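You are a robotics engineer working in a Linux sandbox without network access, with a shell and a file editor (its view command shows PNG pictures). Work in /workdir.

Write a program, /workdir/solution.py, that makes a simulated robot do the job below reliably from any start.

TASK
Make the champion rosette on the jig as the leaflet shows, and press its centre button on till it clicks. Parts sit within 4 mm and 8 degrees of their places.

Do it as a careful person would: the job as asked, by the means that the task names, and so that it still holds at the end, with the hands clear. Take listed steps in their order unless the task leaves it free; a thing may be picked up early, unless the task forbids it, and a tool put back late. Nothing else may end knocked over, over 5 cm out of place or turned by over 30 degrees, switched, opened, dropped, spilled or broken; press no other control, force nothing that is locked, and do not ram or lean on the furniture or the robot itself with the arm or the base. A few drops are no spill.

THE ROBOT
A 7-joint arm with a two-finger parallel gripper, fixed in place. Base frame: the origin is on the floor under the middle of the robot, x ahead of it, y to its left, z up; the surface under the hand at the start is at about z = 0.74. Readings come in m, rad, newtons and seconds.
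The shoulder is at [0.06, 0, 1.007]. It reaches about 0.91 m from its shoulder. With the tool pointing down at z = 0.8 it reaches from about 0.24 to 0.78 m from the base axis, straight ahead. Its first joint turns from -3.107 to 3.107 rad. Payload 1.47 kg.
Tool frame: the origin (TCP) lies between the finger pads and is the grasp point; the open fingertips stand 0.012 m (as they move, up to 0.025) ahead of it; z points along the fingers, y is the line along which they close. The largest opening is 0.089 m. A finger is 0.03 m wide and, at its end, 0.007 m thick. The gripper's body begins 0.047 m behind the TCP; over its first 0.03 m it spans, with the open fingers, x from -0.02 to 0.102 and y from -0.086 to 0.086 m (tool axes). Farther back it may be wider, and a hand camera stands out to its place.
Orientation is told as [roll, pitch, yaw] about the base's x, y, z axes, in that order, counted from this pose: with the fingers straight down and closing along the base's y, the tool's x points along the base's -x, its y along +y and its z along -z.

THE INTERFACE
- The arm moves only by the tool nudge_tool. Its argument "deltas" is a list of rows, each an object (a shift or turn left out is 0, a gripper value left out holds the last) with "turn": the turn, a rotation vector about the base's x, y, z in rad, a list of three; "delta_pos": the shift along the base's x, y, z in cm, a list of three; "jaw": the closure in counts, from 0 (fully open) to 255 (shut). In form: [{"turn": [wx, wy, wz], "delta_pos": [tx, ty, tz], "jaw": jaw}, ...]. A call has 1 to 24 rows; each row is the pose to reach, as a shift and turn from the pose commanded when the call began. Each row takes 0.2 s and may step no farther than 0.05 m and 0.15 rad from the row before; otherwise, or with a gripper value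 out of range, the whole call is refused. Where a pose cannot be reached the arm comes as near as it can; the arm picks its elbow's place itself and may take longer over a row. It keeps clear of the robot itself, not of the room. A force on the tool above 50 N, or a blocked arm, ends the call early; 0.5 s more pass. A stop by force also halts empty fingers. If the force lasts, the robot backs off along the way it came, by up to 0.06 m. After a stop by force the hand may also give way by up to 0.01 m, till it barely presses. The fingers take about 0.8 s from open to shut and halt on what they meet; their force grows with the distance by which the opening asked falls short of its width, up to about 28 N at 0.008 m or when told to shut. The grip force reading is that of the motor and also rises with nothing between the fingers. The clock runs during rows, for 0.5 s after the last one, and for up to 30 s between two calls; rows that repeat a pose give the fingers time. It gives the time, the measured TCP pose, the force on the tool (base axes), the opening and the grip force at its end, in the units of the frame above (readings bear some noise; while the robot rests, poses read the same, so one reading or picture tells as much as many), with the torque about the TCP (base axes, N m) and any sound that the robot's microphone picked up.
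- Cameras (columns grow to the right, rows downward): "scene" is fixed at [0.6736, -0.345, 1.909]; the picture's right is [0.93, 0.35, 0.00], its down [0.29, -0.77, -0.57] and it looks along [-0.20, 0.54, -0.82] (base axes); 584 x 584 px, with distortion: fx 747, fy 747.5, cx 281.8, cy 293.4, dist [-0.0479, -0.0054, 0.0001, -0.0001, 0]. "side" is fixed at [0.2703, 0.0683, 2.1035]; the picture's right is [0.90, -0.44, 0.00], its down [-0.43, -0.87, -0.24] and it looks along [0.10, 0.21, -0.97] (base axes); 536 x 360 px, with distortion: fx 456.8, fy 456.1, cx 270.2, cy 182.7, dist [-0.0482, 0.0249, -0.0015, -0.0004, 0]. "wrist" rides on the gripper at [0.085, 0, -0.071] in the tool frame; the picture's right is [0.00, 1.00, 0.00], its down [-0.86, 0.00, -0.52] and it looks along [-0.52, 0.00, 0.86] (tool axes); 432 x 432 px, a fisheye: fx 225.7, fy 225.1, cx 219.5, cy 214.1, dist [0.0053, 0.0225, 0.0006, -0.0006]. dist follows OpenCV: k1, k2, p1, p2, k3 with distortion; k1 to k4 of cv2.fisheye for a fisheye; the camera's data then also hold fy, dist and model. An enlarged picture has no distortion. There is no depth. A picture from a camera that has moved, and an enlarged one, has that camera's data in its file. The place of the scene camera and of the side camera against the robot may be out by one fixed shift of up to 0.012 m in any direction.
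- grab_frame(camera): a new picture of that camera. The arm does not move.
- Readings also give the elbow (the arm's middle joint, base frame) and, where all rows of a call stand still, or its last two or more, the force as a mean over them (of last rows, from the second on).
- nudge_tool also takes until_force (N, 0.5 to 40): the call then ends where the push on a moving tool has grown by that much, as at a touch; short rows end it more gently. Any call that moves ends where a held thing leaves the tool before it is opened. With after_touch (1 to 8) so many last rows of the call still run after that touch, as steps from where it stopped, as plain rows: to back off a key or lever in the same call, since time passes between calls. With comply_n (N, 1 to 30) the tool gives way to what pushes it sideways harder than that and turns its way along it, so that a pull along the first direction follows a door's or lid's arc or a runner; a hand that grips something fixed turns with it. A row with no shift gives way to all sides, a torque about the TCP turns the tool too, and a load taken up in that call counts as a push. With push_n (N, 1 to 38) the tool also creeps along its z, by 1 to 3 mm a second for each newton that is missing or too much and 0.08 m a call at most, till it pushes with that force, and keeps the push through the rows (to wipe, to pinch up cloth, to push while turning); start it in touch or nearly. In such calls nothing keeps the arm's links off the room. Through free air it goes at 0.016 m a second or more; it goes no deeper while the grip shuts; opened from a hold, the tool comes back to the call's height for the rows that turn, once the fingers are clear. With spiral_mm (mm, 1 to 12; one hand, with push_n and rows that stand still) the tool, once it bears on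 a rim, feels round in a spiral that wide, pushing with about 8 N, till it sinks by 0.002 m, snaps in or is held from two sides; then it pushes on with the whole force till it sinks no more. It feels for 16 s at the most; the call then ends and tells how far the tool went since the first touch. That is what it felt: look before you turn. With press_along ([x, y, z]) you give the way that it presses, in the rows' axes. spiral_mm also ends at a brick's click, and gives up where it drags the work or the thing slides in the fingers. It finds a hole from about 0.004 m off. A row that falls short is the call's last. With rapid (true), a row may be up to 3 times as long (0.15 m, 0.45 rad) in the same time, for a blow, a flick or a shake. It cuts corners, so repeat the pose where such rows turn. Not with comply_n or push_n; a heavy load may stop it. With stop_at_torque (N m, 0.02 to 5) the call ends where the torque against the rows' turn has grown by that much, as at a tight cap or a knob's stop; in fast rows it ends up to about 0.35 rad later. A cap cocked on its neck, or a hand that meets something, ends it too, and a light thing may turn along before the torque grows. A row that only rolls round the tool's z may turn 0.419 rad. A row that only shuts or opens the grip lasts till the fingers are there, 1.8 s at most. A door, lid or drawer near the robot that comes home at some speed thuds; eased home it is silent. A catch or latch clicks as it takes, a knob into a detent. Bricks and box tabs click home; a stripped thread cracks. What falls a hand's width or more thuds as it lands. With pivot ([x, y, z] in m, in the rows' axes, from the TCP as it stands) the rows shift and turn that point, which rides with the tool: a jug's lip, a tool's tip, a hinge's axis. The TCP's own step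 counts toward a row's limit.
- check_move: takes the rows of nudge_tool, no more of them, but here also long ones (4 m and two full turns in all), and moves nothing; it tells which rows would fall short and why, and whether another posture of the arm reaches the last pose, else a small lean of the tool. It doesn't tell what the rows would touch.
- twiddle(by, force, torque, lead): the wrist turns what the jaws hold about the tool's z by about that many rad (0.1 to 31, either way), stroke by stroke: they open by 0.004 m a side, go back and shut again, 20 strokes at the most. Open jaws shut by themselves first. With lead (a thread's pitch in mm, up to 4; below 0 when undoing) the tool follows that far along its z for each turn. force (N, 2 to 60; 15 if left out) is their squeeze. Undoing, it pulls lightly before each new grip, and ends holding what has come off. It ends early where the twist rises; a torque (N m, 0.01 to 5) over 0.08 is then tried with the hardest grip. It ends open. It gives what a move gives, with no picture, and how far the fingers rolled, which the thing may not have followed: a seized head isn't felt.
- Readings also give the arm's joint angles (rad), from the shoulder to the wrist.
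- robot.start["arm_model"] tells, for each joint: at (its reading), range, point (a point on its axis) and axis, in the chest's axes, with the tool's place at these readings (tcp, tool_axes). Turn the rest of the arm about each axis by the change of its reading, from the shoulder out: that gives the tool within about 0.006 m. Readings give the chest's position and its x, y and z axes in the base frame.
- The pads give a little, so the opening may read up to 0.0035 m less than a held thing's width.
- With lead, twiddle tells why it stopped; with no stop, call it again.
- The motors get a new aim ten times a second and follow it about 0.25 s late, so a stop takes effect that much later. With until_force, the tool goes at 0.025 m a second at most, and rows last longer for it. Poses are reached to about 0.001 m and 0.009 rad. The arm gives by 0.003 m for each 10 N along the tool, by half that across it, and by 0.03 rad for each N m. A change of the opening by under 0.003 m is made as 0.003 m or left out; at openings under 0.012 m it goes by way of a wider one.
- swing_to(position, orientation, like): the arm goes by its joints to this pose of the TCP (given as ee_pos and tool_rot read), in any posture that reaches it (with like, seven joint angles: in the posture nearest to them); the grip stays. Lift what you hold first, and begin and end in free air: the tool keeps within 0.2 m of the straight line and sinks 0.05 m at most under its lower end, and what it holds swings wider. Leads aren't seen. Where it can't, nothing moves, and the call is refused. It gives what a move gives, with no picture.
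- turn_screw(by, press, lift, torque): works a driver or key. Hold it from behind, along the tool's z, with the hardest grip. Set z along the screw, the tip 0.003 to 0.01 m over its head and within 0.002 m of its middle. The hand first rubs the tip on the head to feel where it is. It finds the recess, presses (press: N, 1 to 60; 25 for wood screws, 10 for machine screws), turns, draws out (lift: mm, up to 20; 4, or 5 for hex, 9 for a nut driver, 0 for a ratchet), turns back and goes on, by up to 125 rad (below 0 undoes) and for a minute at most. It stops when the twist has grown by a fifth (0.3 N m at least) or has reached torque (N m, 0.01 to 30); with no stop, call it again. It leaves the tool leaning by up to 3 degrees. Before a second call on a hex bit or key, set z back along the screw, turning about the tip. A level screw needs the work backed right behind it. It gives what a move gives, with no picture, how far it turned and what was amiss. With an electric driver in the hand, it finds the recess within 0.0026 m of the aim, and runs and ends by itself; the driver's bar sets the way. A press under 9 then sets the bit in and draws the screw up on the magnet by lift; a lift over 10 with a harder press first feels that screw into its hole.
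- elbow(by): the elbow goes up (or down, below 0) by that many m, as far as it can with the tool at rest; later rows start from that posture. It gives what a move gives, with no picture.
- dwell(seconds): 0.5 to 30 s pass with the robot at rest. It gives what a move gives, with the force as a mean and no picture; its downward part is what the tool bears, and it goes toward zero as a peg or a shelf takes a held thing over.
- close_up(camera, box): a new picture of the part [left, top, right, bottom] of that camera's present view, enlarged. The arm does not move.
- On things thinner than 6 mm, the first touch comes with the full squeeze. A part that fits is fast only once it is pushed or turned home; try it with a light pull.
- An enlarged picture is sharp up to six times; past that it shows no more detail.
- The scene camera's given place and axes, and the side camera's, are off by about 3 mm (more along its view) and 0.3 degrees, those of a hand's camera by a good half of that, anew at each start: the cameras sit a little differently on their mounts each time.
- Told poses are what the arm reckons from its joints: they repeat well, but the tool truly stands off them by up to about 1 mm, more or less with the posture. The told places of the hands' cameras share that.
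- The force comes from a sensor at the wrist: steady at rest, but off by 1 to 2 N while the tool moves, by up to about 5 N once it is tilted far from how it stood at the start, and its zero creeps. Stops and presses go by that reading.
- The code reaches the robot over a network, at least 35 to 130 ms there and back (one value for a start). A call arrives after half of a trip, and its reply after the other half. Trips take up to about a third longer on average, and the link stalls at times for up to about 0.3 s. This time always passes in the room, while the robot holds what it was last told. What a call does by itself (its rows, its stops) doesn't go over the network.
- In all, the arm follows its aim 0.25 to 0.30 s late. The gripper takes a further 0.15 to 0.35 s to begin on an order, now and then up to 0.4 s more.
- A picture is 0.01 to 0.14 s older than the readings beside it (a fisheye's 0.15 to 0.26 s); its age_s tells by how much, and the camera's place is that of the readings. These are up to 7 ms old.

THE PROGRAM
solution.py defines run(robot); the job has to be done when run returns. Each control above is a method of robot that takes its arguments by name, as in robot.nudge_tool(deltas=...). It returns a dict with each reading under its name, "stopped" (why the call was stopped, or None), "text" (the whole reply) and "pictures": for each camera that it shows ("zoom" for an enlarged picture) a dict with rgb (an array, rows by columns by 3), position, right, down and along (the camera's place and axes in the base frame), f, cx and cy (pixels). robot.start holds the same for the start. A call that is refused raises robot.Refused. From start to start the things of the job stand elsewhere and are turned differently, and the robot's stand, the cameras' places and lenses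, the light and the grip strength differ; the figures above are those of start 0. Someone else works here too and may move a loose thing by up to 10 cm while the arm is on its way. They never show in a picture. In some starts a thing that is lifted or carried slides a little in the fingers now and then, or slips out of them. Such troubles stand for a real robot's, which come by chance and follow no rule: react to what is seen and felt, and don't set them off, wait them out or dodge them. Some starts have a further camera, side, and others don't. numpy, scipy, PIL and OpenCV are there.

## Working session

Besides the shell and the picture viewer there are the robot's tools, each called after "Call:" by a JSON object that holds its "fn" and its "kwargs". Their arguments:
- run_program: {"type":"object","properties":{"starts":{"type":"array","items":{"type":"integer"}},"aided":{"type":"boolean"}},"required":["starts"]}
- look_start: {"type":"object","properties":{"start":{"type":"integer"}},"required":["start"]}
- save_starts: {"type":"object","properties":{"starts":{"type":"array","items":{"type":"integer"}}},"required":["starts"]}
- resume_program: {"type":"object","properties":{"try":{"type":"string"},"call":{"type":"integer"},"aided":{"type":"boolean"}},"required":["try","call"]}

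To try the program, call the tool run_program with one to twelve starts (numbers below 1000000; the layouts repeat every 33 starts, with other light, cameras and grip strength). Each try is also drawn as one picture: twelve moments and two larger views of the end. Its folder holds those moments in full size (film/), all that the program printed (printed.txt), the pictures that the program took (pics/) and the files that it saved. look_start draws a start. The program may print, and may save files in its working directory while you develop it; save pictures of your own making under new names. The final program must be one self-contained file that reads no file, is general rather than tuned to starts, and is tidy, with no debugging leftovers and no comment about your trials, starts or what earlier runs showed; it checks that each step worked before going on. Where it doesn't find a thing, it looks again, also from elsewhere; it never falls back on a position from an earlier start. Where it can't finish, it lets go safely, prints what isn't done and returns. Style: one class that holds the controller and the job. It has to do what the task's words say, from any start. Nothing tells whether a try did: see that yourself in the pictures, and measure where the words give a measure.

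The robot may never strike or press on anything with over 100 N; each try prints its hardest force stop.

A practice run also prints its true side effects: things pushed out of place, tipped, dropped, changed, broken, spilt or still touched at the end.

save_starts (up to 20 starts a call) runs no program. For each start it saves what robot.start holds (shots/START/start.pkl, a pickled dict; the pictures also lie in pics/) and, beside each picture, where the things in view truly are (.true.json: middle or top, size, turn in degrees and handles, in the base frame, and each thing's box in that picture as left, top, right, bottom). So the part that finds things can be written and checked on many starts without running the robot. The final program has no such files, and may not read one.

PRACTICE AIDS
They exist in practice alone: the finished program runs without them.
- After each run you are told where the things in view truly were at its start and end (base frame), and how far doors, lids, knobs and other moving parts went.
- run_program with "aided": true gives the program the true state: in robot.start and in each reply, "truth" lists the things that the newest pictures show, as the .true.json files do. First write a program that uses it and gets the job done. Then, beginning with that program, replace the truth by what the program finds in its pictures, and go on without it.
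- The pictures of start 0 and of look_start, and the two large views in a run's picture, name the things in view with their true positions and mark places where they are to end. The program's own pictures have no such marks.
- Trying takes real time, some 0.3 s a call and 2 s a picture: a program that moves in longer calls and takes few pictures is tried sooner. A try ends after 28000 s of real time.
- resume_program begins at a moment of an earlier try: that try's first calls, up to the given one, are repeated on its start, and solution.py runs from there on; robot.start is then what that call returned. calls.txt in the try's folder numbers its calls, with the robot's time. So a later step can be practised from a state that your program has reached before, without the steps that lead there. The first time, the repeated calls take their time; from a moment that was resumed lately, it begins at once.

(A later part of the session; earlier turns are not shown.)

Call:
{"fn": "run_program", "kwargs": {"starts": [0,2,5,8,12,15,18,31], "aided": true}}

```text
start 0: the program ran to its end; ended at 492 s after 405 calls; force stops 0; side effects: none; picture: runs/011_start0/film.png
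truly, at the start (base frame, m): backing disc middle [0.327, 0.665, 0.755], turned -122.0 degrees; red streamer middle [0.219, 0.547, 0.753], turned -38.0 degrees; yellow streamer middle [0.175, 0.581, 0.753], turned -38.0 degrees; blue streamer middle [0.262, 0.513, 0.753], turned -38.0 degrees; blue frill middle [0.607, 0.321, 0.749], turned -22.0 degrees; red frill middle [0.507, 0.201, 0.748], turned 36.0 degrees; yellow frill middle [0.687, 0.115, 0.746], turned -69.0 degrees; centre button middle [0.782, 0.268, 0.747], turned -132.0 degrees; streamer rest middle [0.215, 0.542, 0.746], turned -38.0 degrees
truly, at the end (base frame, m): red streamer middle [0.402, 0.439, 0.757], turned -66.0 degrees; yellow streamer middle [0.435, 0.405, 0.758], turned -26.0 degrees; blue streamer middle [0.416, 0.419, 0.759], turned -47.0 degrees; blue frill middle [0.466, 0.467, 0.769], turned -7.0 degrees; red frill middle [0.466, 0.467, 0.771], turned 55.0 degrees; yellow frill middle [0.466, 0.468, 0.773], turned -35.0 degrees; centre button middle [0.466, 0.466, 0.779], turned -46.0 degrees; streamer rest middle [0.215, 0.542, 0.746], turned -38.0 degrees; rosette leaflet middle [0.676, 0.625, 0.873], turned -39.0 degrees
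  0.     0.   -10.46]
[440.6] centre button spotted 0.752 [781.68 267.74 740.2 ]
[445.0]  near 0.667 [1.5 1.5 0. ]
[445.0]   measure centre button  0.0 1.0 [-0.42 -1.18 -0.01  0.   -0.    0.  ] 1.0 [-0.04  0.02 -0.12  0.11 -0.02 -0.  ] {'centre': [0.782, 0.268, 0.747], 'yaw': -132.0, 'tilt': 0, 'foot_top_z': [0.74, 0.753]}
[453.2]  take gap 41.4 18.5 [-0.5, -0.1, 0.4] lean 16.043 turn -19.936 short [-0.31  0.03  0.55] 
[453.2]   measure centre button held 0.0 1.0 [ 0.07 -0.34  0.    0.    0.    0.  ] 1.0 [-0.02  0.02  0.01  0.11  0.1  -0.  ] {'centre': [0.782, 0.267, 0.747], 'yaw': -132.0, 'tilt': 0, 'foot_top_z': [0.74, 0.754]}
[458.6]   measure centre button held 0.0 1.0 [-0.19 -0.54  0.01  0.    0.   -0.  ] 1.0 [-0.05  0.01 -0.01  0.1   0.21  0.  ] {'centre': [0.466, 0.467, 0.803], 'yaw': -45.0, 'tilt': 0, 'foot_top_z': [0.796, 0.81]}
[460.6]   measure centre button held 0.0 1.0 [ 0.03  0.27  0.    0.    0.   -0.  ] 1.0 [-0.05  0.02 -0.03  0.16  0.21  0.  ] {'centre': [0.465, 0.468, 0.791], 'yaw': -45.0, 'tilt': 0, 'foot_top_z': [0.784, 0.798]}
[464.9]   tap centre button [ 0.03  0.06 -4.82] [-0.7, -0.5, 0.6]
[464.9]   measure centre button held 0.0 1.0 [-0.2  -0.27  0.04 -0.    0.01  0.  ] 1.0 [-0.02  0.05  0.12  0.01  0.38  0.  ] {'centre': [0.466, 0.468, 0.782], 'yaw': -45.0, 'tilt': 1, 'foot_top_z': [0.775, 0.789]}
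[464.9]   STARTED centre button (0, 0)
[466.4]   lowered [ 0.63 -0.01  0.23 -0.05 -0.42 -0.32] [-0.6, -0.6, 1.7] True
[469.4]   measure centre button  0.0 1.0 [ 0.45  0.49  0.02 -0.    0.    0.  ] 1.0 [ 0.02  0.05  0.19 -0.02  0.15  0.  ] {'centre': [0.466, 0.468, 0.781], 'yaw': -46.0, 'tilt': 0, 'foot_top_z': [0.774, 0.787]}
[469.4]  PLACE centre button [ 0.45  0.49  0.02 -0.    0.    0.  ]
[477.2]   press 8 -0.4 [-1.4, -1.8, 7.6] None
[478.8]   press 16 -0.8 [-2.6, -3.3, 15.7] None
[480.4]   press 22 -0.7 [-3.7, -5.4, 21.7] None
[482.0] EXTRA {'heard': 'snap'}
[482.0]   press 28 -1.5 [-4.3, -6.1, 28.5] None
[483.2] EXTRA {'stopped': 'stopped in row 5: the held thing left the tool; the commanded pose is now the measured one'}
[486.8]   measure centre button  0.0 1.0 [-0.83 -0.8  -0.09  0.   -0.   -0.  ] 1.0 [-0.61 -0.01 -1.05  0.14  0.03 -0.  ] {'centre': [0.466, 0.466, 0.779], 'yaw': -46.0, 'tilt': 0, 'foot_top_z': [0.773, 0.786]}
[486.8]  PLACE centre button [-0.38 -0.31 -0.07  0.   -0.    0.  ]
[488.9]  TAIL red streamer 0.68 -1.6
[488.9]  TAIL yellow streamer 0.826 -1.6
[488.9]  TAIL blue streamer 0.637 -2.0
The rosette is finished.

start 2: the program ran to its end; ended at 335 s after 242 calls; force stops 0; side effects: none; picture: runs/011_start2/film.png
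truly, at the start (base frame, m): backing disc middle [0.039, 0.615, 0.755], turned -170.0 degrees; red streamer middle [0.26, 0.612, 0.753], turned -48.0 degrees; yellow streamer middle [0.223, 0.653, 0.753], turned -48.0 degrees; blue streamer middle [0.296, 0.571, 0.753], turned -48.0 degrees; blue frill middle [0.73, 0.327, 0.749], turned -73.0 degrees; red frill middle [0.515, 0.266, 0.748], turned -50.0 degrees; yellow frill middle [0.583, 0.103, 0.746], turned 28.0 degrees; centre button middle [0.675, 0.158, 0.747], turned 98.0 degrees
truly, at the end (base frame, m): red streamer middle [0.403, 0.438, 0.757], turned -66.0 degrees; yellow streamer middle [0.436, 0.404, 0.758], turned -25.0 degrees; blue streamer middle [0.417, 0.418, 0.759], turned -45.0 degrees; blue frill middle [0.466, 0.466, 0.769], turned -55.0 degrees; red frill middle [0.467, 0.467, 0.771], turned -35.0 degrees; yellow frill middle [0.467, 0.467, 0.773], turned 62.0 degrees; centre button middle [0.466, 0.466, 0.779], turned -46.0 degrees; streamer rest middle [0.255, 0.608, 0.746], turned -48.0 degrees; rosette leaflet middle [0.571, 0.676, 0.873], turned -35.0 degrees
aw': 98.0, 'tilt': 0, 'foot_top_z': [0.74, 0.753]}
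[286.9]  take gap 41.7 17.8 [-0.2, 0.0, 0.4] lean 0.006 turn 90.0 short [ 0.13 -0.06  0.07] 
[286.9]   measure centre button held 0.0 1.0 [-0.31  0.3  -0.02 -0.01 -0.   -0.  ] 1.0 [ 0.03 -0.25  0.19 -0.36 -0.04  0.  ] {'centre': [0.675, 0.158, 0.747], 'yaw': 98.0, 'tilt': 0, 'foot_top_z': [0.74, 0.754]}
[293.6]   measure centre button held 0.0 1.0 [ 0.34  0.86  0.05 -0.    0.   -0.  ] 0.778 [ 1.1  -1.29  2.36  1.16 -2.49 -0.  ] {'centre': [0.467, 0.468, 0.803], 'yaw': -45.0, 'tilt': 0, 'foot_top_z': [0.796, 0.81]}
[295.7]   measure centre button held 0.0 1.0 [-0.17  0.43  0.09 -0.    0.   -0.  ] 1.0 [ 0.04 -0.47  0.46 -0.13  0.05  0.  ] {'centre': [0.468, 0.467, 0.791], 'yaw': -45.0, 'tilt': 0, 'foot_top_z': [0.784, 0.797]}
[299.6]   tap centre button [ 0.62 -0.59 -0.92] [0.1, 0.2, 0.4]
[300.4]   measure centre button held 0.0 1.0 [ 0.12 -0.38 -0.   -0.    0.    0.  ] 1.0 [-0.01 -0.07  0.05 -0.1   0.07 -0.  ] {'centre': [0.468, 0.467, 0.79], 'yaw': -45.0, 'tilt': 1, 'foot_top_z': [0.783, 0.797]}
[305.0]   tap centre button [-0.81 -0.65 -4.91] [-0.5, 0.3, 0.1]
[305.0]   measure centre button held 0.0 1.0 [ 0.12  0.11  0.07 -0.    0.   -0.  ] 1.0 [ 0.04 -0.39  0.38 -0.13  0.02 -0.  ] {'centre': [0.467, 0.467, 0.782], 'yaw': -45.0, 'tilt': 1, 'foot_top_z': [0.774, 0.789]}
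[305.0]   STARTED centre button (0.7, 0)
[306.6]   lowered [ 0.57  0.1   0.06 -0.17  0.29 -0.17] [-1.1, 0.1, 3.1] False
[309.8]   measure centre button  0.0 1.0 [ 0.3  -0.36 -0.05 -0.01  0.   -0.  ] 1.0 [-0.05  0.09 -0.28 -0.38  0.17  0.  ] {'centre': [0.467, 0.467, 0.781], 'yaw': -45.0, 'tilt': 0, 'foot_top_z': [0.774, 0.787]}
[309.8]  PLACE centre button [ 0.3  -0.36 -0.05 -0.01  0.   -0.  ]
[319.1]   press 8 -0.4 [-1.4, -1.6, 8.5] None
[320.8]   press 16 -0.8 [-3.9, -5.0, 16.4] None
[322.4]   press 22 -1.0 [-3.7, -5.7, 22.4] None
[324.1] EXTRA {'heard': 'snap'}
[324.1]   press 28 -1.9 [-4.3, -5.3, 25.0] None
[325.5] EXTRA {'stopped': 'stopped in row 5: the held thing left the tool; the commanded pose is now the measured one'}
[328.8]   measure centre button  0.0 1.0 [-0.87  0.16 -0.07 -0.   -0.01  0.  ] 1.0 [-0.25 -0.02 -0.55 -0.04 -0.31 -0.  ] {'centre': [0.466, 0.466, 0.779], 'yaw': -46.0, 'tilt': 0, 'foot_top_z': [0.773, 0.786]}
[328.8]  PLACE centre button [-0.57 -0.2  -0.12 -0.01 -0.01  0.  ]
[331.1]  TAIL red streamer 0.524 -1.2
[331.1]  TAIL yellow streamer 0.579 -1.1
[331.1]  TAIL blue streamer 0.606 -0.4
The rosette is finished.

start 5: the program ran to its end; ended at 331 s after 258 calls; force stops 0; side effects: none; picture: runs/011_start5/film.png
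truly, at the start (base frame, m): backing disc middle [0.362, 0.779, 0.755], turned -98.0 degrees; red streamer middle [0.209, 0.595, 0.753], turned -72.0 degrees; yellow streamer middle [0.192, 0.647, 0.753], turned -72.0 degrees; blue streamer middle [0.226, 0.543, 0.753], turned -72.0 degrees; blue frill middle [0.596, 0.439, 0.749], turned 134.0 degrees; red frill middle [0.468, 0.299, 0.748], turned -151.0 degrees; yellow frill middle [0.569, 0.223, 0.746], turned 173.0 degrees; centre button middle [0.692, 0.291, 0.747], turned 97.0 degrees; streamer rest middle [0.204, 0.593, 0.746], turned -72.0 degrees
truly, at the end (base frame, m): red streamer middle [0.404, 0.507, 0.757], turned -64.0 degrees; yellow streamer middle [0.438, 0.474, 0.758], turned -24.0 degrees; blue streamer middle [0.417, 0.488, 0.759], turned -45.0 degrees; blue frill middle [0.467, 0.537, 0.769], turned 120.0 degrees; red frill middle [0.467, 0.538, 0.771], turned -142.0 degrees; yellow frill middle [0.467, 0.537, 0.773], turned -163.0 degrees; centre button middle [0.466, 0.537, 0.779], turned -45.0 degrees; streamer rest middle [0.204, 0.593, 0.746], turned -72.0 degrees
  -0.01   0.     0.   -23.58]
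[276.1] centre button spotted 0.787 [694.32 292.29 739.9 ]
[279.6]  near 0.636 [-1.5 -1.5  0. ]
[279.6]   measure centre button  0.0 1.0 [-1.07  0.46  0.   -0.   -0.    0.  ] 1.0 [ 0.02 -0.03  0.01 -0.19 -0.06  0.  ] {'centre': [0.692, 0.291, 0.747], 'yaw': 97.0, 'tilt': 0, 'foot_top_z': [0.74, 0.753]}
[289.4]  take gap 42.0 19.0 [-0.5, 0.1, -0.1] lean 0.003 turn 90.0 short [0.16 0.34 0.04] 
[289.4]   measure centre button held 0.0 1.0 [-0.02 -0.18 -0.02  0.    0.01  0.  ] 1.0 [-0.08  0.16 -0.16  0.05  0.18  0.  ] {'centre': [0.692, 0.291, 0.747], 'yaw': 97.0, 'tilt': 0, 'foot_top_z': [0.74, 0.754]}
[296.1]   measure centre button held 0.0 1.0 [-0.45 -0.36 -0.06 -0.01  0.   -0.  ] 0.778 [ 0.66  0.14  1.2   2.29 -1.24 -0.  ] {'centre': [0.467, 0.538, 0.802], 'yaw': -46.0, 'tilt': 0, 'foot_top_z': [0.795, 0.809]}
[298.1]   measure centre button held 0.0 1.0 [ 0.4   0.58 -0.1  -0.01  0.    0.  ] 1.0 [-0.12  0.31 -0.34 -0.1   0.11 -0.  ] {'centre': [0.468, 0.538, 0.79], 'yaw': -46.0, 'tilt': 0, 'foot_top_z': [0.784, 0.797]}
[302.5]   tap centre button [-0.31  0.72 -5.38] [-0.3, 0.3, 0.0]
[302.5]   measure centre button held 0.0 1.0 [-0.36 -0.56 -0.   -0.    0.01  0.  ] 1.0 [-0.03 -0.   -0.01 -0.07  0.17  0.  ] {'centre': [0.468, 0.538, 0.781], 'yaw': -46.0, 'tilt': 1, 'foot_top_z': [0.774, 0.788]}
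[302.5]   STARTED centre button (0, 0)
[304.2]   lowered [ 0.9  -0.09  0.22 -0.13 -0.02 -0.22] [-0.4, 0.4, 0.5] True
[307.2]   measure centre button  0.0 1.0 [ 0.74 -0.14 -0.01 -0.    0.   -0.  ] 1.0 [-0.03  0.02 -0.06 -0.1   0.09 -0.  ] {'centre': [0.468, 0.538, 0.781], 'yaw': -45.0, 'tilt': 0, 'foot_top_z': [0.774, 0.787]}
[307.2]  PLACE centre button [ 0.74 -0.14 -0.01 -0.    0.   -0.  ]
[315.8]   press 8 -0.6 [-1.7, -1.5, 7.7] None
[317.4]   press 16 -0.9 [-4.1, -4.8, 15.5] None
[318.9]   press 22 -0.9 [-3.8, -5.1, 22.5] None
[320.5] EXTRA {'heard': 'snap'}
[320.5]   press 28 -2.2 [-4.7, -5.5, 28.2] None
[321.9] EXTRA {'stopped': 'stopped in row 5: the held thing left the tool; the commanded pose is now the measured one'}
[325.5]   measure centre button  0.0 1.0 [-1.04  0.04 -0.06 -0.   -0.   -0.  ] 1.0 [-0.43 -0.1  -0.74 -0.21  0.03  0.  ] {'centre': [0.466, 0.537, 0.779], 'yaw': -45.0, 'tilt': 0, 'foot_top_z': [0.773, 0.786]}
[325.5]  PLACE centre button [-0.3  -0.09 -0.07 -0.   -0.    1.  ]
[327.6]  TAIL red streamer 0.562 1.5
[327.6]  TAIL yellow streamer 0.531 -0.1
[327.6]  TAIL blue streamer 0.591 -0.1
The rosette is finished.

start 8: the program ran to its end; ended at 331 s after 249 calls; force stops 0; side effects: none; picture: runs/011_start8/film.png
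truly, at the start (base frame, m): backing disc middle [0.104, 0.446, 0.755], turned -33.0 degrees; red streamer middle [0.202, 0.644, 0.753], turned -24.0 degrees; yellow streamer middle [0.151, 0.666, 0.753], turned -24.0 degrees; blue streamer middle [0.252, 0.622, 0.753], turned -24.0 degrees; blue frill middle [0.567, 0.326, 0.749], turned -75.0 degrees; red frill middle [0.391, 0.203, 0.748], turned -26.0 degrees; yellow frill middle [0.56, 0.081, 0.746], turned 180.0 degrees; centre button middle [0.599, 0.178, 0.747], turned 109.0 degrees
truly, at the end (base frame, m): red streamer middle [0.332, 0.439, 0.757], turned -67.0 degrees; yellow streamer middle [0.364, 0.405, 0.758], turned -27.0 degrees; blue streamer middle [0.345, 0.42, 0.759], turned -47.0 degrees; blue frill middle [0.395, 0.467, 0.77], turned -65.0 degrees; red frill middle [0.395, 0.467, 0.771], turned -6.0 degrees; yellow frill middle [0.396, 0.466, 0.773], turned -148.0 degrees; centre button middle [0.395, 0.466, 0.779], turned -44.0 degrees; rosette leaflet middle [0.614, 0.607, 0.873], turned -52.0 degrees; streamer rest middle [0.199, 0.639, 0.746], turned -24.0 degrees
  -0.03 -0.    0.   -9.32]
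[272.8] centre button spotted 0.674 [606.04 170.58 739.  ]
[276.8]  near 0.63 [-6.  6.  0.]
[276.8]   measure centre button  0.0 1.0 [-1.32  0.11  0.   -0.   -0.    0.  ] 1.0 [-0.   -0.05 -0.02 -0.23 -0.04  0.  ] {'centre': [0.599, 0.178, 0.747], 'yaw': 109.0, 'tilt': 0, 'foot_top_z': [0.74, 0.753]}
[286.0]  take gap 41.5 16.5 [0.8, -0.1, -0.1] lean 0.004 turn -80.0 short [-0.41  0.4  -0.16] 
[286.0]   measure centre button held 0.0 1.0 [ 0.31 -0.71  0.06 -0.   -0.01  0.  ] 1.0 [-0.02  0.29  0.29  0.07 -0.16  0.  ] {'centre': [0.599, 0.178, 0.747], 'yaw': 109.0, 'tilt': 0, 'foot_top_z': [0.74, 0.754]}
[294.8]   measure centre button held 0.0 1.0 [-0.37 -0.01  0.01 -0.   -0.01  0.  ] 0.764 [ 0.74  1.34  2.15 -0.54 -2.86  0.  ] {'centre': [0.395, 0.468, 0.803], 'yaw': -45.0, 'tilt': 0, 'foot_top_z': [0.796, 0.81]}
[296.9]   measure centre button held 0.0 1.0 [ 0.    0.22  0.02  0.   -0.01 -0.  ] 1.0 [ 0.01  0.17  0.15  0.11 -0.21  0.  ] {'centre': [0.396, 0.468, 0.79], 'yaw': -45.0, 'tilt': 0, 'foot_top_z': [0.783, 0.797]}
[301.3]   tap centre button [-0.3  -0.23 -5.1 ] [0.8, -0.1, -0.4]
[301.3]   measure centre button held 0.0 1.0 [ 0.19  0.16  0.03  0.   -0.01 -0.  ] 1.0 [ 0.01  0.18  0.17  0.09 -0.22  0.  ] {'centre': [0.396, 0.467, 0.782], 'yaw': -45.0, 'tilt': 1, 'foot_top_z': [0.774, 0.789]}
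[301.3]   STARTED centre button (0, 0)
[303.0]   lowered [ 0.52 -0.41  0.12 -0.27 -0.08  0.01] [0.9, -0.1, 0.4] True
[306.1]   measure centre button  0.0 1.0 [ 0.4  -0.27  0.01 -0.   -0.   -0.  ] 1.0 [ 0.01  0.01  0.03 -0.04 -0.08  0.  ] {'centre': [0.396, 0.467, 0.781], 'yaw': -45.0, 'tilt': 0, 'foot_top_z': [0.774, 0.787]}
[306.1]  PLACE centre button [ 0.4  -0.27  0.01 -0.   -0.    1.  ]
[315.6]   press 8 -0.7 [-0.3, -0.9, 7.7] None
[317.2]   press 16 -1.1 [-2.2, -3.6, 17.0] None
[318.9]   press 22 -1.2 [-3.8, -5.0, 23.2] None
[320.5] EXTRA {'heard': 'snap'}
[320.5]   press 28 -2.5 [-3.6, -4.8, 27.7] None
[321.8] EXTRA {'stopped': 'stopped in row 4: the held thing left the tool; the commanded pose is now the measured one'}
[325.2]   measure centre button  0.0 1.0 [-0.67  0.2  -0.07 -0.   -0.   -0.  ] 1.0 [-0.52 -0.12 -0.89 -0.2   0.02 -0.  ] {'centre': [0.395, 0.466, 0.779], 'yaw': -44.0, 'tilt': 0, 'foot_top_z': [0.773, 0.786]}
[325.2]  PLACE centre button [-0.27 -0.08 -0.07 -0.   -0.01  1.  ]
[327.4]  TAIL red streamer 0.603 -1.6
[327.4]  TAIL yellow streamer 0.758 -2.3
[327.4]  TAIL blue streamer 0.588 -2.5
The rosette is finished.

start 12: the program ran to its end; ended at 306 s after 229 calls; force stops 0; side effects: none; picture: runs/011_start12/film.png
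truly, at the start (base frame, m): backing disc middle [0.21, 0.535, 0.755], turned 154.0 degrees; red streamer middle [0.252, 0.708, 0.753], turned -50.0 degrees; yellow streamer middle [0.217, 0.75, 0.753], turned -50.0 degrees; blue streamer middle [0.287, 0.665, 0.753], turned -50.0 degrees; blue frill middle [0.587, 0.407, 0.749], turned -12.0 degrees; red frill middle [0.458, 0.283, 0.748], turned 28.0 degrees; yellow frill middle [0.551, 0.164, 0.746], turned 159.0 degrees; centre button middle [0.676, 0.302, 0.747], turned 32.0 degrees
truly, at the end (base frame, m): red streamer middle [0.368, 0.473, 0.757], turned -66.0 degrees; yellow streamer middle [0.4, 0.44, 0.758], turned -26.0 degrees; blue streamer middle [0.38, 0.454, 0.759], turned -47.0 degrees; blue frill middle [0.431, 0.502, 0.77], turned -4.0 degrees; red frill middle [0.43, 0.502, 0.771], turned 37.0 degrees; yellow frill middle [0.431, 0.502, 0.773], turned -174.0 degrees; centre button middle [0.431, 0.502, 0.779], turned -44.0 degrees; rosette leaflet middle [0.657, 0.63, 0.873], turned -43.0 degrees; streamer rest middle [0.247, 0.704, 0.746], turned -50.0 degrees
 0.02   0.     0.   -18.48]
[253.4] centre button spotted 0.752 [676.01 304.36 739.4 ]
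[257.0]  near 0.636 [-1.5 -1.5  0. ]
[257.0]   measure centre button  0.0 1.0 [ 0.45 -0.18  0.01 -0.    0.    0.  ] 1.0 [-0.   -0.01  0.03 -0.08  0.09  0.  ] {'centre': [0.676, 0.302, 0.747], 'yaw': 32.0, 'tilt': 0, 'foot_top_z': [0.74, 0.753]}
[266.0]  take gap 41.3 17.1 [-0.1, 0.1, 0.0] lean 0.002 turn 50.0 short [-0.16  0.43 -0.17] 
[266.0]   measure centre button held 0.0 1.0 [ 0.04  0.54 -0.01  0.   -0.    0.  ] 0.569 [ 9.4  -9.26 12.07 -3.4  -7.62 -0.  ] {'centre': [0.675, 0.303, 0.747], 'yaw': 32.0, 'tilt': 0, 'foot_top_z': [0.74, 0.754]}
[271.1]   measure centre button held 0.0 1.0 [ 0.24  0.14 -0.   -0.    0.    0.  ] 1.0 [-0.04  0.03 -0.05  0.01  0.05 -0.  ] {'centre': [0.431, 0.502, 0.802], 'yaw': -45.0, 'tilt': 0, 'foot_top_z': [0.795, 0.809]}
[273.1]   measure centre button held 0.0 1.0 [-0.19  0.16 -0.02  0.   -0.    0.  ] 1.0 [-0.06  0.08 -0.09  0.06 -0.02 -0.  ] {'centre': [0.431, 0.502, 0.79], 'yaw': -45.0, 'tilt': 0, 'foot_top_z': [0.783, 0.797]}
[277.5]   tap centre button [ 0.4   0.02 -4.63] [-0.3, 0.4, 0.1]
[277.5]   measure centre button held 0.0 1.0 [ 0.23 -0.04 -0.03  0.    0.   -0.  ] 1.0 [-0.16  0.18 -0.21  0.13  0.07  0.  ] {'centre': [0.432, 0.502, 0.781], 'yaw': -46.0, 'tilt': 1, 'foot_top_z': [0.774, 0.789]}
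[277.5]   STARTED centre button (0, 0)
[279.3]   lowered [ 0.96  0.16  0.35  0.01  0.   -0.04] [-0.8, 0.3, 0.7] True
[282.4]   measure centre button  0.0 1.0 [ 0.31  0.01  0.07  0.    0.01 -0.  ] 1.0 [ 0.24 -0.28  0.62  0.03  0.14 -0.  ] {'centre': [0.432, 0.502, 0.781], 'yaw': -46.0, 'tilt': 0, 'foot_top_z': [0.774, 0.787]}
[282.4]  PLACE centre button [ 0.31  0.01  0.07  0.    0.01 -1.  ]
[290.7]   press 8 -0.6 [-1.1, -2.9, 8.9] None
[292.3]   press 16 -0.9 [-2.2, -4.7, 16.9] None
[293.9]   press 22 -1.1 [-2.5, -5.3, 22.1] None
[295.6] EXTRA {'heard': 'snap'}
[295.6]   press 28 -2.3 [-2.8, -5.4, 27.7] None
[297.0] EXTRA {'stopped': 'stopped in row 5: the held thing left the tool; the commanded pose is now the measured one'}
[300.9]   measure centre button  0.0 1.0 [-0.5   0.33 -0.1   0.   -0.01 -0.  ] 1.0 [-0.64 -0.1  -1.13 -0.02  0.02  0.  ] {'centre': [0.431, 0.502, 0.779], 'yaw': -44.0, 'tilt': 0, 'foot_top_z': [0.773, 0.786]}
[300.9]  PLACE centre button [-0.18  0.35 -0.03  0.    0.    1.  ]
[303.1]  TAIL red streamer 0.592 -1.1
[303.1]  TAIL yellow streamer 0.57 -2.6
[303.1]  TAIL blue streamer 0.596 -2.7
The rosette is finished.

start 15: the program ran to its end; ended at 333 s after 264 calls; force stops 0; side effects: none; picture: runs/011_start15/film.png
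truly, at the start (base frame, m): backing disc middle [0.709, 0.149, 0.755], turned 38.0 degrees; red streamer middle [0.455, 0.215, 0.753], turned -83.0 degrees; yellow streamer middle [0.448, 0.27, 0.753], turned -83.0 degrees; blue streamer middle [0.461, 0.161, 0.753], turned -83.0 degrees; blue frill middle [0.646, -0.291, 0.749], turned -91.0 degrees; red frill middle [0.461, -0.274, 0.748], turned -172.0 degrees; yellow frill middle [0.517, -0.43, 0.746], turned -82.0 degrees; centre button middle [0.689, -0.453, 0.747], turned 124.0 degrees
truly, at the end (base frame, m): red streamer middle [0.545, -0.026, 0.757], turned -110.0 degrees; yellow streamer middle [0.544, -0.072, 0.758], turned -71.0 degrees; blue streamer middle [0.541, -0.049, 0.759], turned -91.0 degrees; blue frill middle [0.61, -0.05, 0.769], turned -66.0 degrees; red frill middle [0.61, -0.05, 0.771], turned -138.0 degrees; yellow frill middle [0.61, -0.049, 0.773], turned -40.0 degrees; centre button middle [0.609, -0.05, 0.779], turned -91.0 degrees; streamer rest middle [0.449, 0.215, 0.746], turned -83.0 degrees; rosette leaflet middle [0.872, -0.17, 0.873], turned -81.0 degrees
0, 0.8]
[285.8]   measure centre button held 0.0 1.0 [ 0.04 -0.34  0.04 -0.   -0.   -0.  ] 1.0 [-0.01  0.15  0.25  0.02 -0.08  0.  ] {'centre': [0.61, -0.05, 0.789], 'yaw': -91.0, 'tilt': 1, 'foot_top_z': [0.782, 0.797]}
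[289.5]   tap centre button [-0.32 -0.19 -0.96] [-0.2, -0.1, 0.3]
[290.3]   measure centre button held 0.0 1.0 [-0.15  0.37  0.01 -0.   -0.   -0.  ] 1.0 [ 0.    0.03  0.05 -0.01 -0.04 -0.  ] {'centre': [0.609, -0.049, 0.79], 'yaw': -91.0, 'tilt': 1, 'foot_top_z': [0.783, 0.797]}
[294.2]   tap centre button [-0.17 -0.06 -0.91] [-0.1, -0.4, 0.4]
[295.0]   measure centre button held 0.0 1.0 [-0.19  0.11 -0.    0.   -0.   -0.  ] 1.0 [ 0.02 -0.   -0.    0.02 -0.1  -0.  ] {'centre': [0.61, -0.05, 0.789], 'yaw': -91.0, 'tilt': 1, 'foot_top_z': [0.782, 0.796]}
[298.6]   tap centre button [ 0.01 -0.16 -1.42] [-0.2, 0.1, 0.7]
[299.4]   measure centre button held 0.0 1.0 [ 0.17 -0.12  0.   -0.   -0.    0.  ] 1.0 [ 0.01 -0.02 -0.02 -0.03 -0.04 -0.  ] {'centre': [0.609, -0.05, 0.789], 'yaw': -91.0, 'tilt': 1, 'foot_top_z': [0.782, 0.796]}
[303.7]   tap centre button [ 0.23 -0.31 -5.36] [-0.1, -0.8, 0.0]
[303.7]   measure centre button held 0.0 1.0 [ 0.14  0.11  0.02 -0.   -0.    0.  ] 1.0 [-0.    0.11  0.17  0.04 -0.08 -0.  ] {'centre': [0.611, -0.049, 0.781], 'yaw': -91.0, 'tilt': 1, 'foot_top_z': [0.774, 0.788]}
[303.7]   STARTED centre button (-0.35, -0.6)
[305.2]   lowered [ 0.49  0.03 -0.01  0.04 -0.28 -0.07] [0.2, -0.8, 3.2] False
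[308.2]   measure centre button  0.0 1.0 [ 0.1  -0.13 -0.    0.    0.   -0.  ] 1.0 [ 0.    0.   -0.03  0.07  0.01 -0.  ] {'centre': [0.61, -0.05, 0.781], 'yaw': -91.0, 'tilt': 0, 'foot_top_z': [0.774, 0.787]}
[308.2]  PLACE centre button [ 0.1  -0.13 -0.    0.    0.   -0.  ]
[317.7]   press 8 -0.3 [-2.6, -0.3, 8.1] None
[319.2]   press 16 -0.7 [-4.3, 0.0, 15.5] None
[320.8]   press 22 -0.9 [-4.8, 0.2, 21.5] None
[322.4] EXTRA {'heard': 'snap'}
[322.4]   press 28 -2.1 [-7.6, 0.2, 28.6] None
[323.6] EXTRA {'stopped': 'stopped in row 4: the held thing left the tool; the commanded pose is now the measured one'}
[326.8]   measure centre button  0.0 1.0 [-0.24  0.88 -0.06  0.   -0.   -0.  ] 1.0 [-0.39  0.05 -0.68  0.06 -0.05 -0.  ] {'centre': [0.609, -0.05, 0.779], 'yaw': -91.0, 'tilt': 0, 'foot_top_z': [0.773, 0.786]}
[326.8]  PLACE centre button [-0.13  0.75 -0.07  0.   -0.   -1.  ]
[328.9]  TAIL red streamer 0.689 -0.6
[328.9]  TAIL yellow streamer 0.829 -1.2
[328.9]  TAIL blue streamer 0.627 -1.2
The rosette is finished.

start 18: the program ran to its end; ended at 320 s after 249 calls; force stops 0; side effects: none; picture: runs/011_start18/film.png
truly, at the start (base frame, m): backing disc middle [0.328, 0.342, 0.755], turned 22.0 degrees; red streamer middle [0.313, 0.683, 0.753], turned -40.0 degrees; yellow streamer middle [0.27, 0.719, 0.753], turned -40.0 degrees; blue streamer middle [0.355, 0.648, 0.753], turned -40.0 degrees; blue frill middle [0.604, 0.335, 0.749], turned 34.0 degrees; red frill middle [0.472, 0.263, 0.748], turned -125.0 degrees; yellow frill middle [0.688, 0.186, 0.746], turned 33.0 degrees; centre button middle [0.518, 0.173, 0.747], turned 43.0 degrees
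truly, at the end (base frame, m): red streamer middle [0.44, 0.472, 0.757], turned -64.0 degrees; yellow streamer middle [0.474, 0.439, 0.758], turned -24.0 degrees; blue streamer middle [0.454, 0.452, 0.759], turned -44.0 degrees; blue frill middle [0.502, 0.502, 0.769], turned 53.0 degrees; red frill middle [0.502, 0.502, 0.771], turned -112.0 degrees; yellow frill middle [0.502, 0.502, 0.773], turned 62.0 degrees; centre button middle [0.502, 0.502, 0.779], turned -45.0 degrees; streamer rest middle [0.309, 0.679, 0.746], turned -40.0 degrees
2, -0.1, 1.0]
[273.5]   measure centre button held 0.0 1.0 [-0.21 -0.01 -0.44 -0.02 -0.01  0.  ] 0.694 [ 4.59 -3.6   5.06 -3.89 -0.78  0.  ] {'centre': [0.501, 0.502, 0.787], 'yaw': -46.0, 'tilt': 1, 'foot_top_z': [0.78, 0.794]}
[277.0]   tap centre button [ 0.1 -0.   0.4] [0.2, 0.0, 1.1]
[277.8]   measure centre button held 0.0 1.0 [-0.22  0.28 -0.29 -0.02 -0.01 -0.  ] 0.694 [ 5.21 -4.04  5.94 -3.61 -1.43 -0.  ] {'centre': [0.5, 0.502, 0.787], 'yaw': -46.0, 'tilt': 0, 'foot_top_z': [0.78, 0.794]}
[281.6]   tap centre button [0.33 0.52 0.21] [-0.1, 0.0, 1.0]
[282.4]   measure centre button held 0.0 1.0 [-0.1   0.23 -0.28 -0.02 -0.01  0.  ] 0.528 [ 8.62 -9.32 11.86 -6.31 -5.72 -0.  ] {'centre': [0.501, 0.502, 0.787], 'yaw': -46.0, 'tilt': 0, 'foot_top_z': [0.78, 0.794]}
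[286.3]   tap centre button [ 0.24  0.06 -0.45] [0.1, -0.2, 1.0]
[287.1]   measure centre button held 0.0 1.0 [-0.26 -0.09 -0.23 -0.02 -0.    0.  ] 0.708 [ 5.46 -4.29  6.31 -3.66 -1.57  0.  ] {'centre': [0.501, 0.501, 0.788], 'yaw': -46.0, 'tilt': 1, 'foot_top_z': [0.781, 0.795]}
[291.6]   tap centre button [ 0.57  0.02 -4.78] [0.2, -0.1, 0.8]
[291.6]   measure centre button held 0.0 1.0 [-0.08  0.32 -0.18 -0.01  0.   -0.  ] 0.694 [ 5.36 -4.42  6.23 -3.86 -0.76 -0.  ] {'centre': [0.502, 0.501, 0.781], 'yaw': -46.0, 'tilt': 1, 'foot_top_z': [0.773, 0.788]}
[291.6]   STARTED centre button (0.35, -0.6)
[293.3]   lowered [ 0.46 -1.15  0.62 -0.2  -0.56 -0.44] [0.1, -0.2, 1.1] True
[296.5]   measure centre button  0.0 1.0 [-0.31 -0.81 -0.03 -0.    0.    0.  ] 1.0 [-0.16  0.14 -0.33 -0.04  0.11 -0.  ] {'centre': [0.502, 0.502, 0.781], 'yaw': -46.0, 'tilt': 0, 'foot_top_z': [0.774, 0.787]}
[296.5]  PLACE centre button [-0.31 -0.81 -0.03 -0.    0.   -1.  ]
[305.4]   press 8 -0.8 [-2.7, 1.4, 8.1] None
[307.0]   press 16 -1.3 [-3.5, -1.5, 15.9] None
[308.6]   press 22 -1.5 [-4.9, -2.5, 22.0] None
[310.2] EXTRA {'heard': 'snap'}
[310.2]   press 28 -2.7 [-4.1, -2.3, 27.0] None
[311.6] EXTRA {'stopped': 'stopped in row 5: the held thing left the tool; the commanded pose is now the measured one'}
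[314.9]   measure centre button  0.0 1.0 [ 0.35  0.35 -0.11 -0.   -0.01  0.  ] 1.0 [-0.72 -0.13 -1.26 -0.13 -0.02 -0.  ] {'centre': [0.502, 0.502, 0.779], 'yaw': -45.0, 'tilt': 0, 'foot_top_z': [0.773, 0.786]}
[314.9]  PLACE centre button [ 0.05 -0.46 -0.14 -0.   -0.01  1.  ]
[317.1]  TAIL red streamer 0.672 1.2
[317.1]  TAIL yellow streamer 0.826 1.1
[317.1]  TAIL blue streamer 0.624 1.5
The rosette is finished.

start 31: the program ran to its end; ended at 321 s after 237 calls; force stops 0; side effects: none; picture: runs/011_start31/film.png
truly, at the start (base frame, m): backing disc middle [0.24, 0.707, 0.755], turned 90.0 degrees; red streamer middle [0.108, 0.473, 0.753], turned -22.0 degrees; yellow streamer middle [0.057, 0.494, 0.753], turned -22.0 degrees; blue streamer middle [0.158, 0.452, 0.753], turned -22.0 degrees; blue frill middle [0.465, 0.19, 0.749], turned 56.0 degrees; red frill middle [0.582, 0.021, 0.748], turned -17.0 degrees; yellow frill middle [0.764, 0.138, 0.746], turned -84.0 degrees; centre button middle [0.67, 0.238, 0.747], turned 51.0 degrees; rosette leaflet middle [0.545, 0.52, 0.873], turned -49.0 degrees
truly, at the end (base frame, m): red streamer middle [0.333, 0.368, 0.757], turned -66.0 degrees; yellow streamer middle [0.366, 0.334, 0.758], turned -26.0 degrees; blue streamer middle [0.346, 0.348, 0.759], turned -46.0 degrees; blue frill middle [0.396, 0.395, 0.769], turned 75.0 degrees; red frill middle [0.395, 0.395, 0.771], turned 25.0 degrees; yellow frill middle [0.396, 0.395, 0.773], turned -50.0 degrees; centre button middle [0.396, 0.395, 0.779], turned -47.0 degrees; rosette leaflet middle [0.545, 0.52, 0.873], turned -49.0 degrees; streamer rest middle [0.105, 0.468, 0.746], turned -22.0 degrees
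[671.23 235.78 739.8 ]
[260.1] tuck 0.35 0.025 0.022
[269.7]  near 0.551 [-1.5  1.5  0. ]
[269.7]   measure centre button  0.0 1.0 [-0.12 -0.06  0.02 -0.   -0.    0.  ] 1.0 [ 0.09  0.06  0.15 -0.09 -0.13 -0.  ] {'centre': [0.67, 0.238, 0.747], 'yaw': 51.0, 'tilt': 0, 'foot_top_z': [0.74, 0.753]}
[277.2]  take gap 41.6 17.9 [0.0, 0.1, 0.1] lean 0.003 turn 30.0 short [ 0.09 -0.02 -0.17] 
[277.2]   measure centre button held 0.0 1.0 [-0.27 -0.58 -0.04 -0.    0.01 -0.  ] 0.694 [-0.83 -7.18  6.07 -2.64 -2.24  0.  ] {'centre': [0.67, 0.237, 0.747], 'yaw': 51.0, 'tilt': 0, 'foot_top_z': [0.74, 0.754]}
[279.4] tuck 0.22 0.025 0.022
[286.1]   measure centre button held 0.0 1.0 [ 0.06 -0.26 -0.05 -0.    0.   -0.  ] 0.764 [-0.71 -7.    5.86 -2.38 -2.76  0.  ] {'centre': [0.396, 0.396, 0.803], 'yaw': -45.0, 'tilt': 0, 'foot_top_z': [0.796, 0.81]}
[288.1]   measure centre button held 0.0 1.0 [-0.41  0.23 -0.03 -0.    0.   -0.  ] 0.667 [-1.24 -7.27  6.52 -3.43 -0.05 -0.  ] {'centre': [0.396, 0.396, 0.79], 'yaw': -45.0, 'tilt': 0, 'foot_top_z': [0.783, 0.797]}
[292.5]   tap centre button [-0.32  0.3  -5.31] [0.0, 0.1, -0.1]
[292.5]   measure centre button held 0.0 1.0 [ 0.11  0.18 -0.01 -0.    0.    0.  ] 0.681 [-1.56 -5.82  5.78 -2.47  2.47  0.  ] {'centre': [0.396, 0.396, 0.781], 'yaw': -45.0, 'tilt': 1, 'foot_top_z': [0.774, 0.788]}
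[292.5]   STARTED centre button (0, 0)
[293.9]   lowered [ 0.51  0.21  0.28  0.28 -0.5  -0.04] [-0.1, -0.1, 0.7] True
[296.9]   measure centre button  0.0 1.0 [ 0.32 -0.2  -0.01 -0.    0.    0.  ] 1.0 [-0.02  0.05 -0.09 -0.03  0.09 -0.  ] {'centre': [0.396, 0.396, 0.781], 'yaw': -45.0, 'tilt': 0, 'foot_top_z': [0.774, 0.787]}
[296.9]  PLACE centre button [ 0.32 -0.2  -0.01 -0.    0.    0.  ]
[305.9]   press 8 -0.6 [-2.1, -1.4, 8.7] None
[307.5]   press 16 -0.8 [-3.3, -3.5, 17.2] None
[309.1]   press 22 -0.9 [-4.4, -4.0, 22.1] None
[310.8] EXTRA {'heard': 'snap'}
[310.8]   press 28 -2.2 [-4.3, -4.7, 28.8] None
[312.0] EXTRA {'stopped': 'stopped in row 4: the held thing left the tool; the commanded pose is now the measured one'}
[315.2]   measure centre button  0.0 1.0 [-0.54 -0.19 -0.09 -0.   -0.   -0.  ] 1.0 [-0.63 -0.08 -1.05 -0.12  0.05 -0.  ] {'centre': [0.396, 0.395, 0.779], 'yaw': -47.0, 'tilt': 0, 'foot_top_z': [0.773, 0.786]}
[315.2]  PLACE centre button [-0.21 -0.39 -0.11 -0.   -0.   -2.  ]
[317.4]  TAIL red streamer 0.675 -1.3
[317.4]  TAIL yellow streamer 0.836 -1.3
[317.4]  TAIL blue streamer 0.616 -1.3
The rosette is finished.
```

```bash
cd /workdir && ls && ls runs && wc -l src/* && cat build.sh && cat my/p.sh
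```

```text
build.sh
my
pics
runs
shots
solution.py
src
start0
003_start29
004_start29
005_start10
005_start15
005_start18
005_start29
006_start29
007_start29
007_start3
008_start29
009_start29
010_start1
010_start19
010_start29
010_start3
011_start0
011_start12
011_start15
011_start18
011_start2
011_start31
011_start5
011_start8
  156 src/1_head.py
  230 src/2_vision.py
  142 src/3_fit.py
  172 src/4_move.py
  496 src/5_job.py
 1196 total
#!/bin/bash
# build.sh dev|final
cd /workdir
if [ "$1" = final ]; then cat src/[1-5]_*.py | grep -v '#DEV$' > solution.py; else cat src/[1-5]_*.py > solution.py; fi
python3 -c "import ast;ast.parse(open('solution.py').read())" && wc -l solution.py
#!/bin/bash
cat /workdir/runs/$1/printed.txt | sed "s/{'centre': //g; s/'yaw': //g; s/'tilt': //g; s/'foot_top_z': //g; s/  */ /g" | cut -c1-${2:-200}
```

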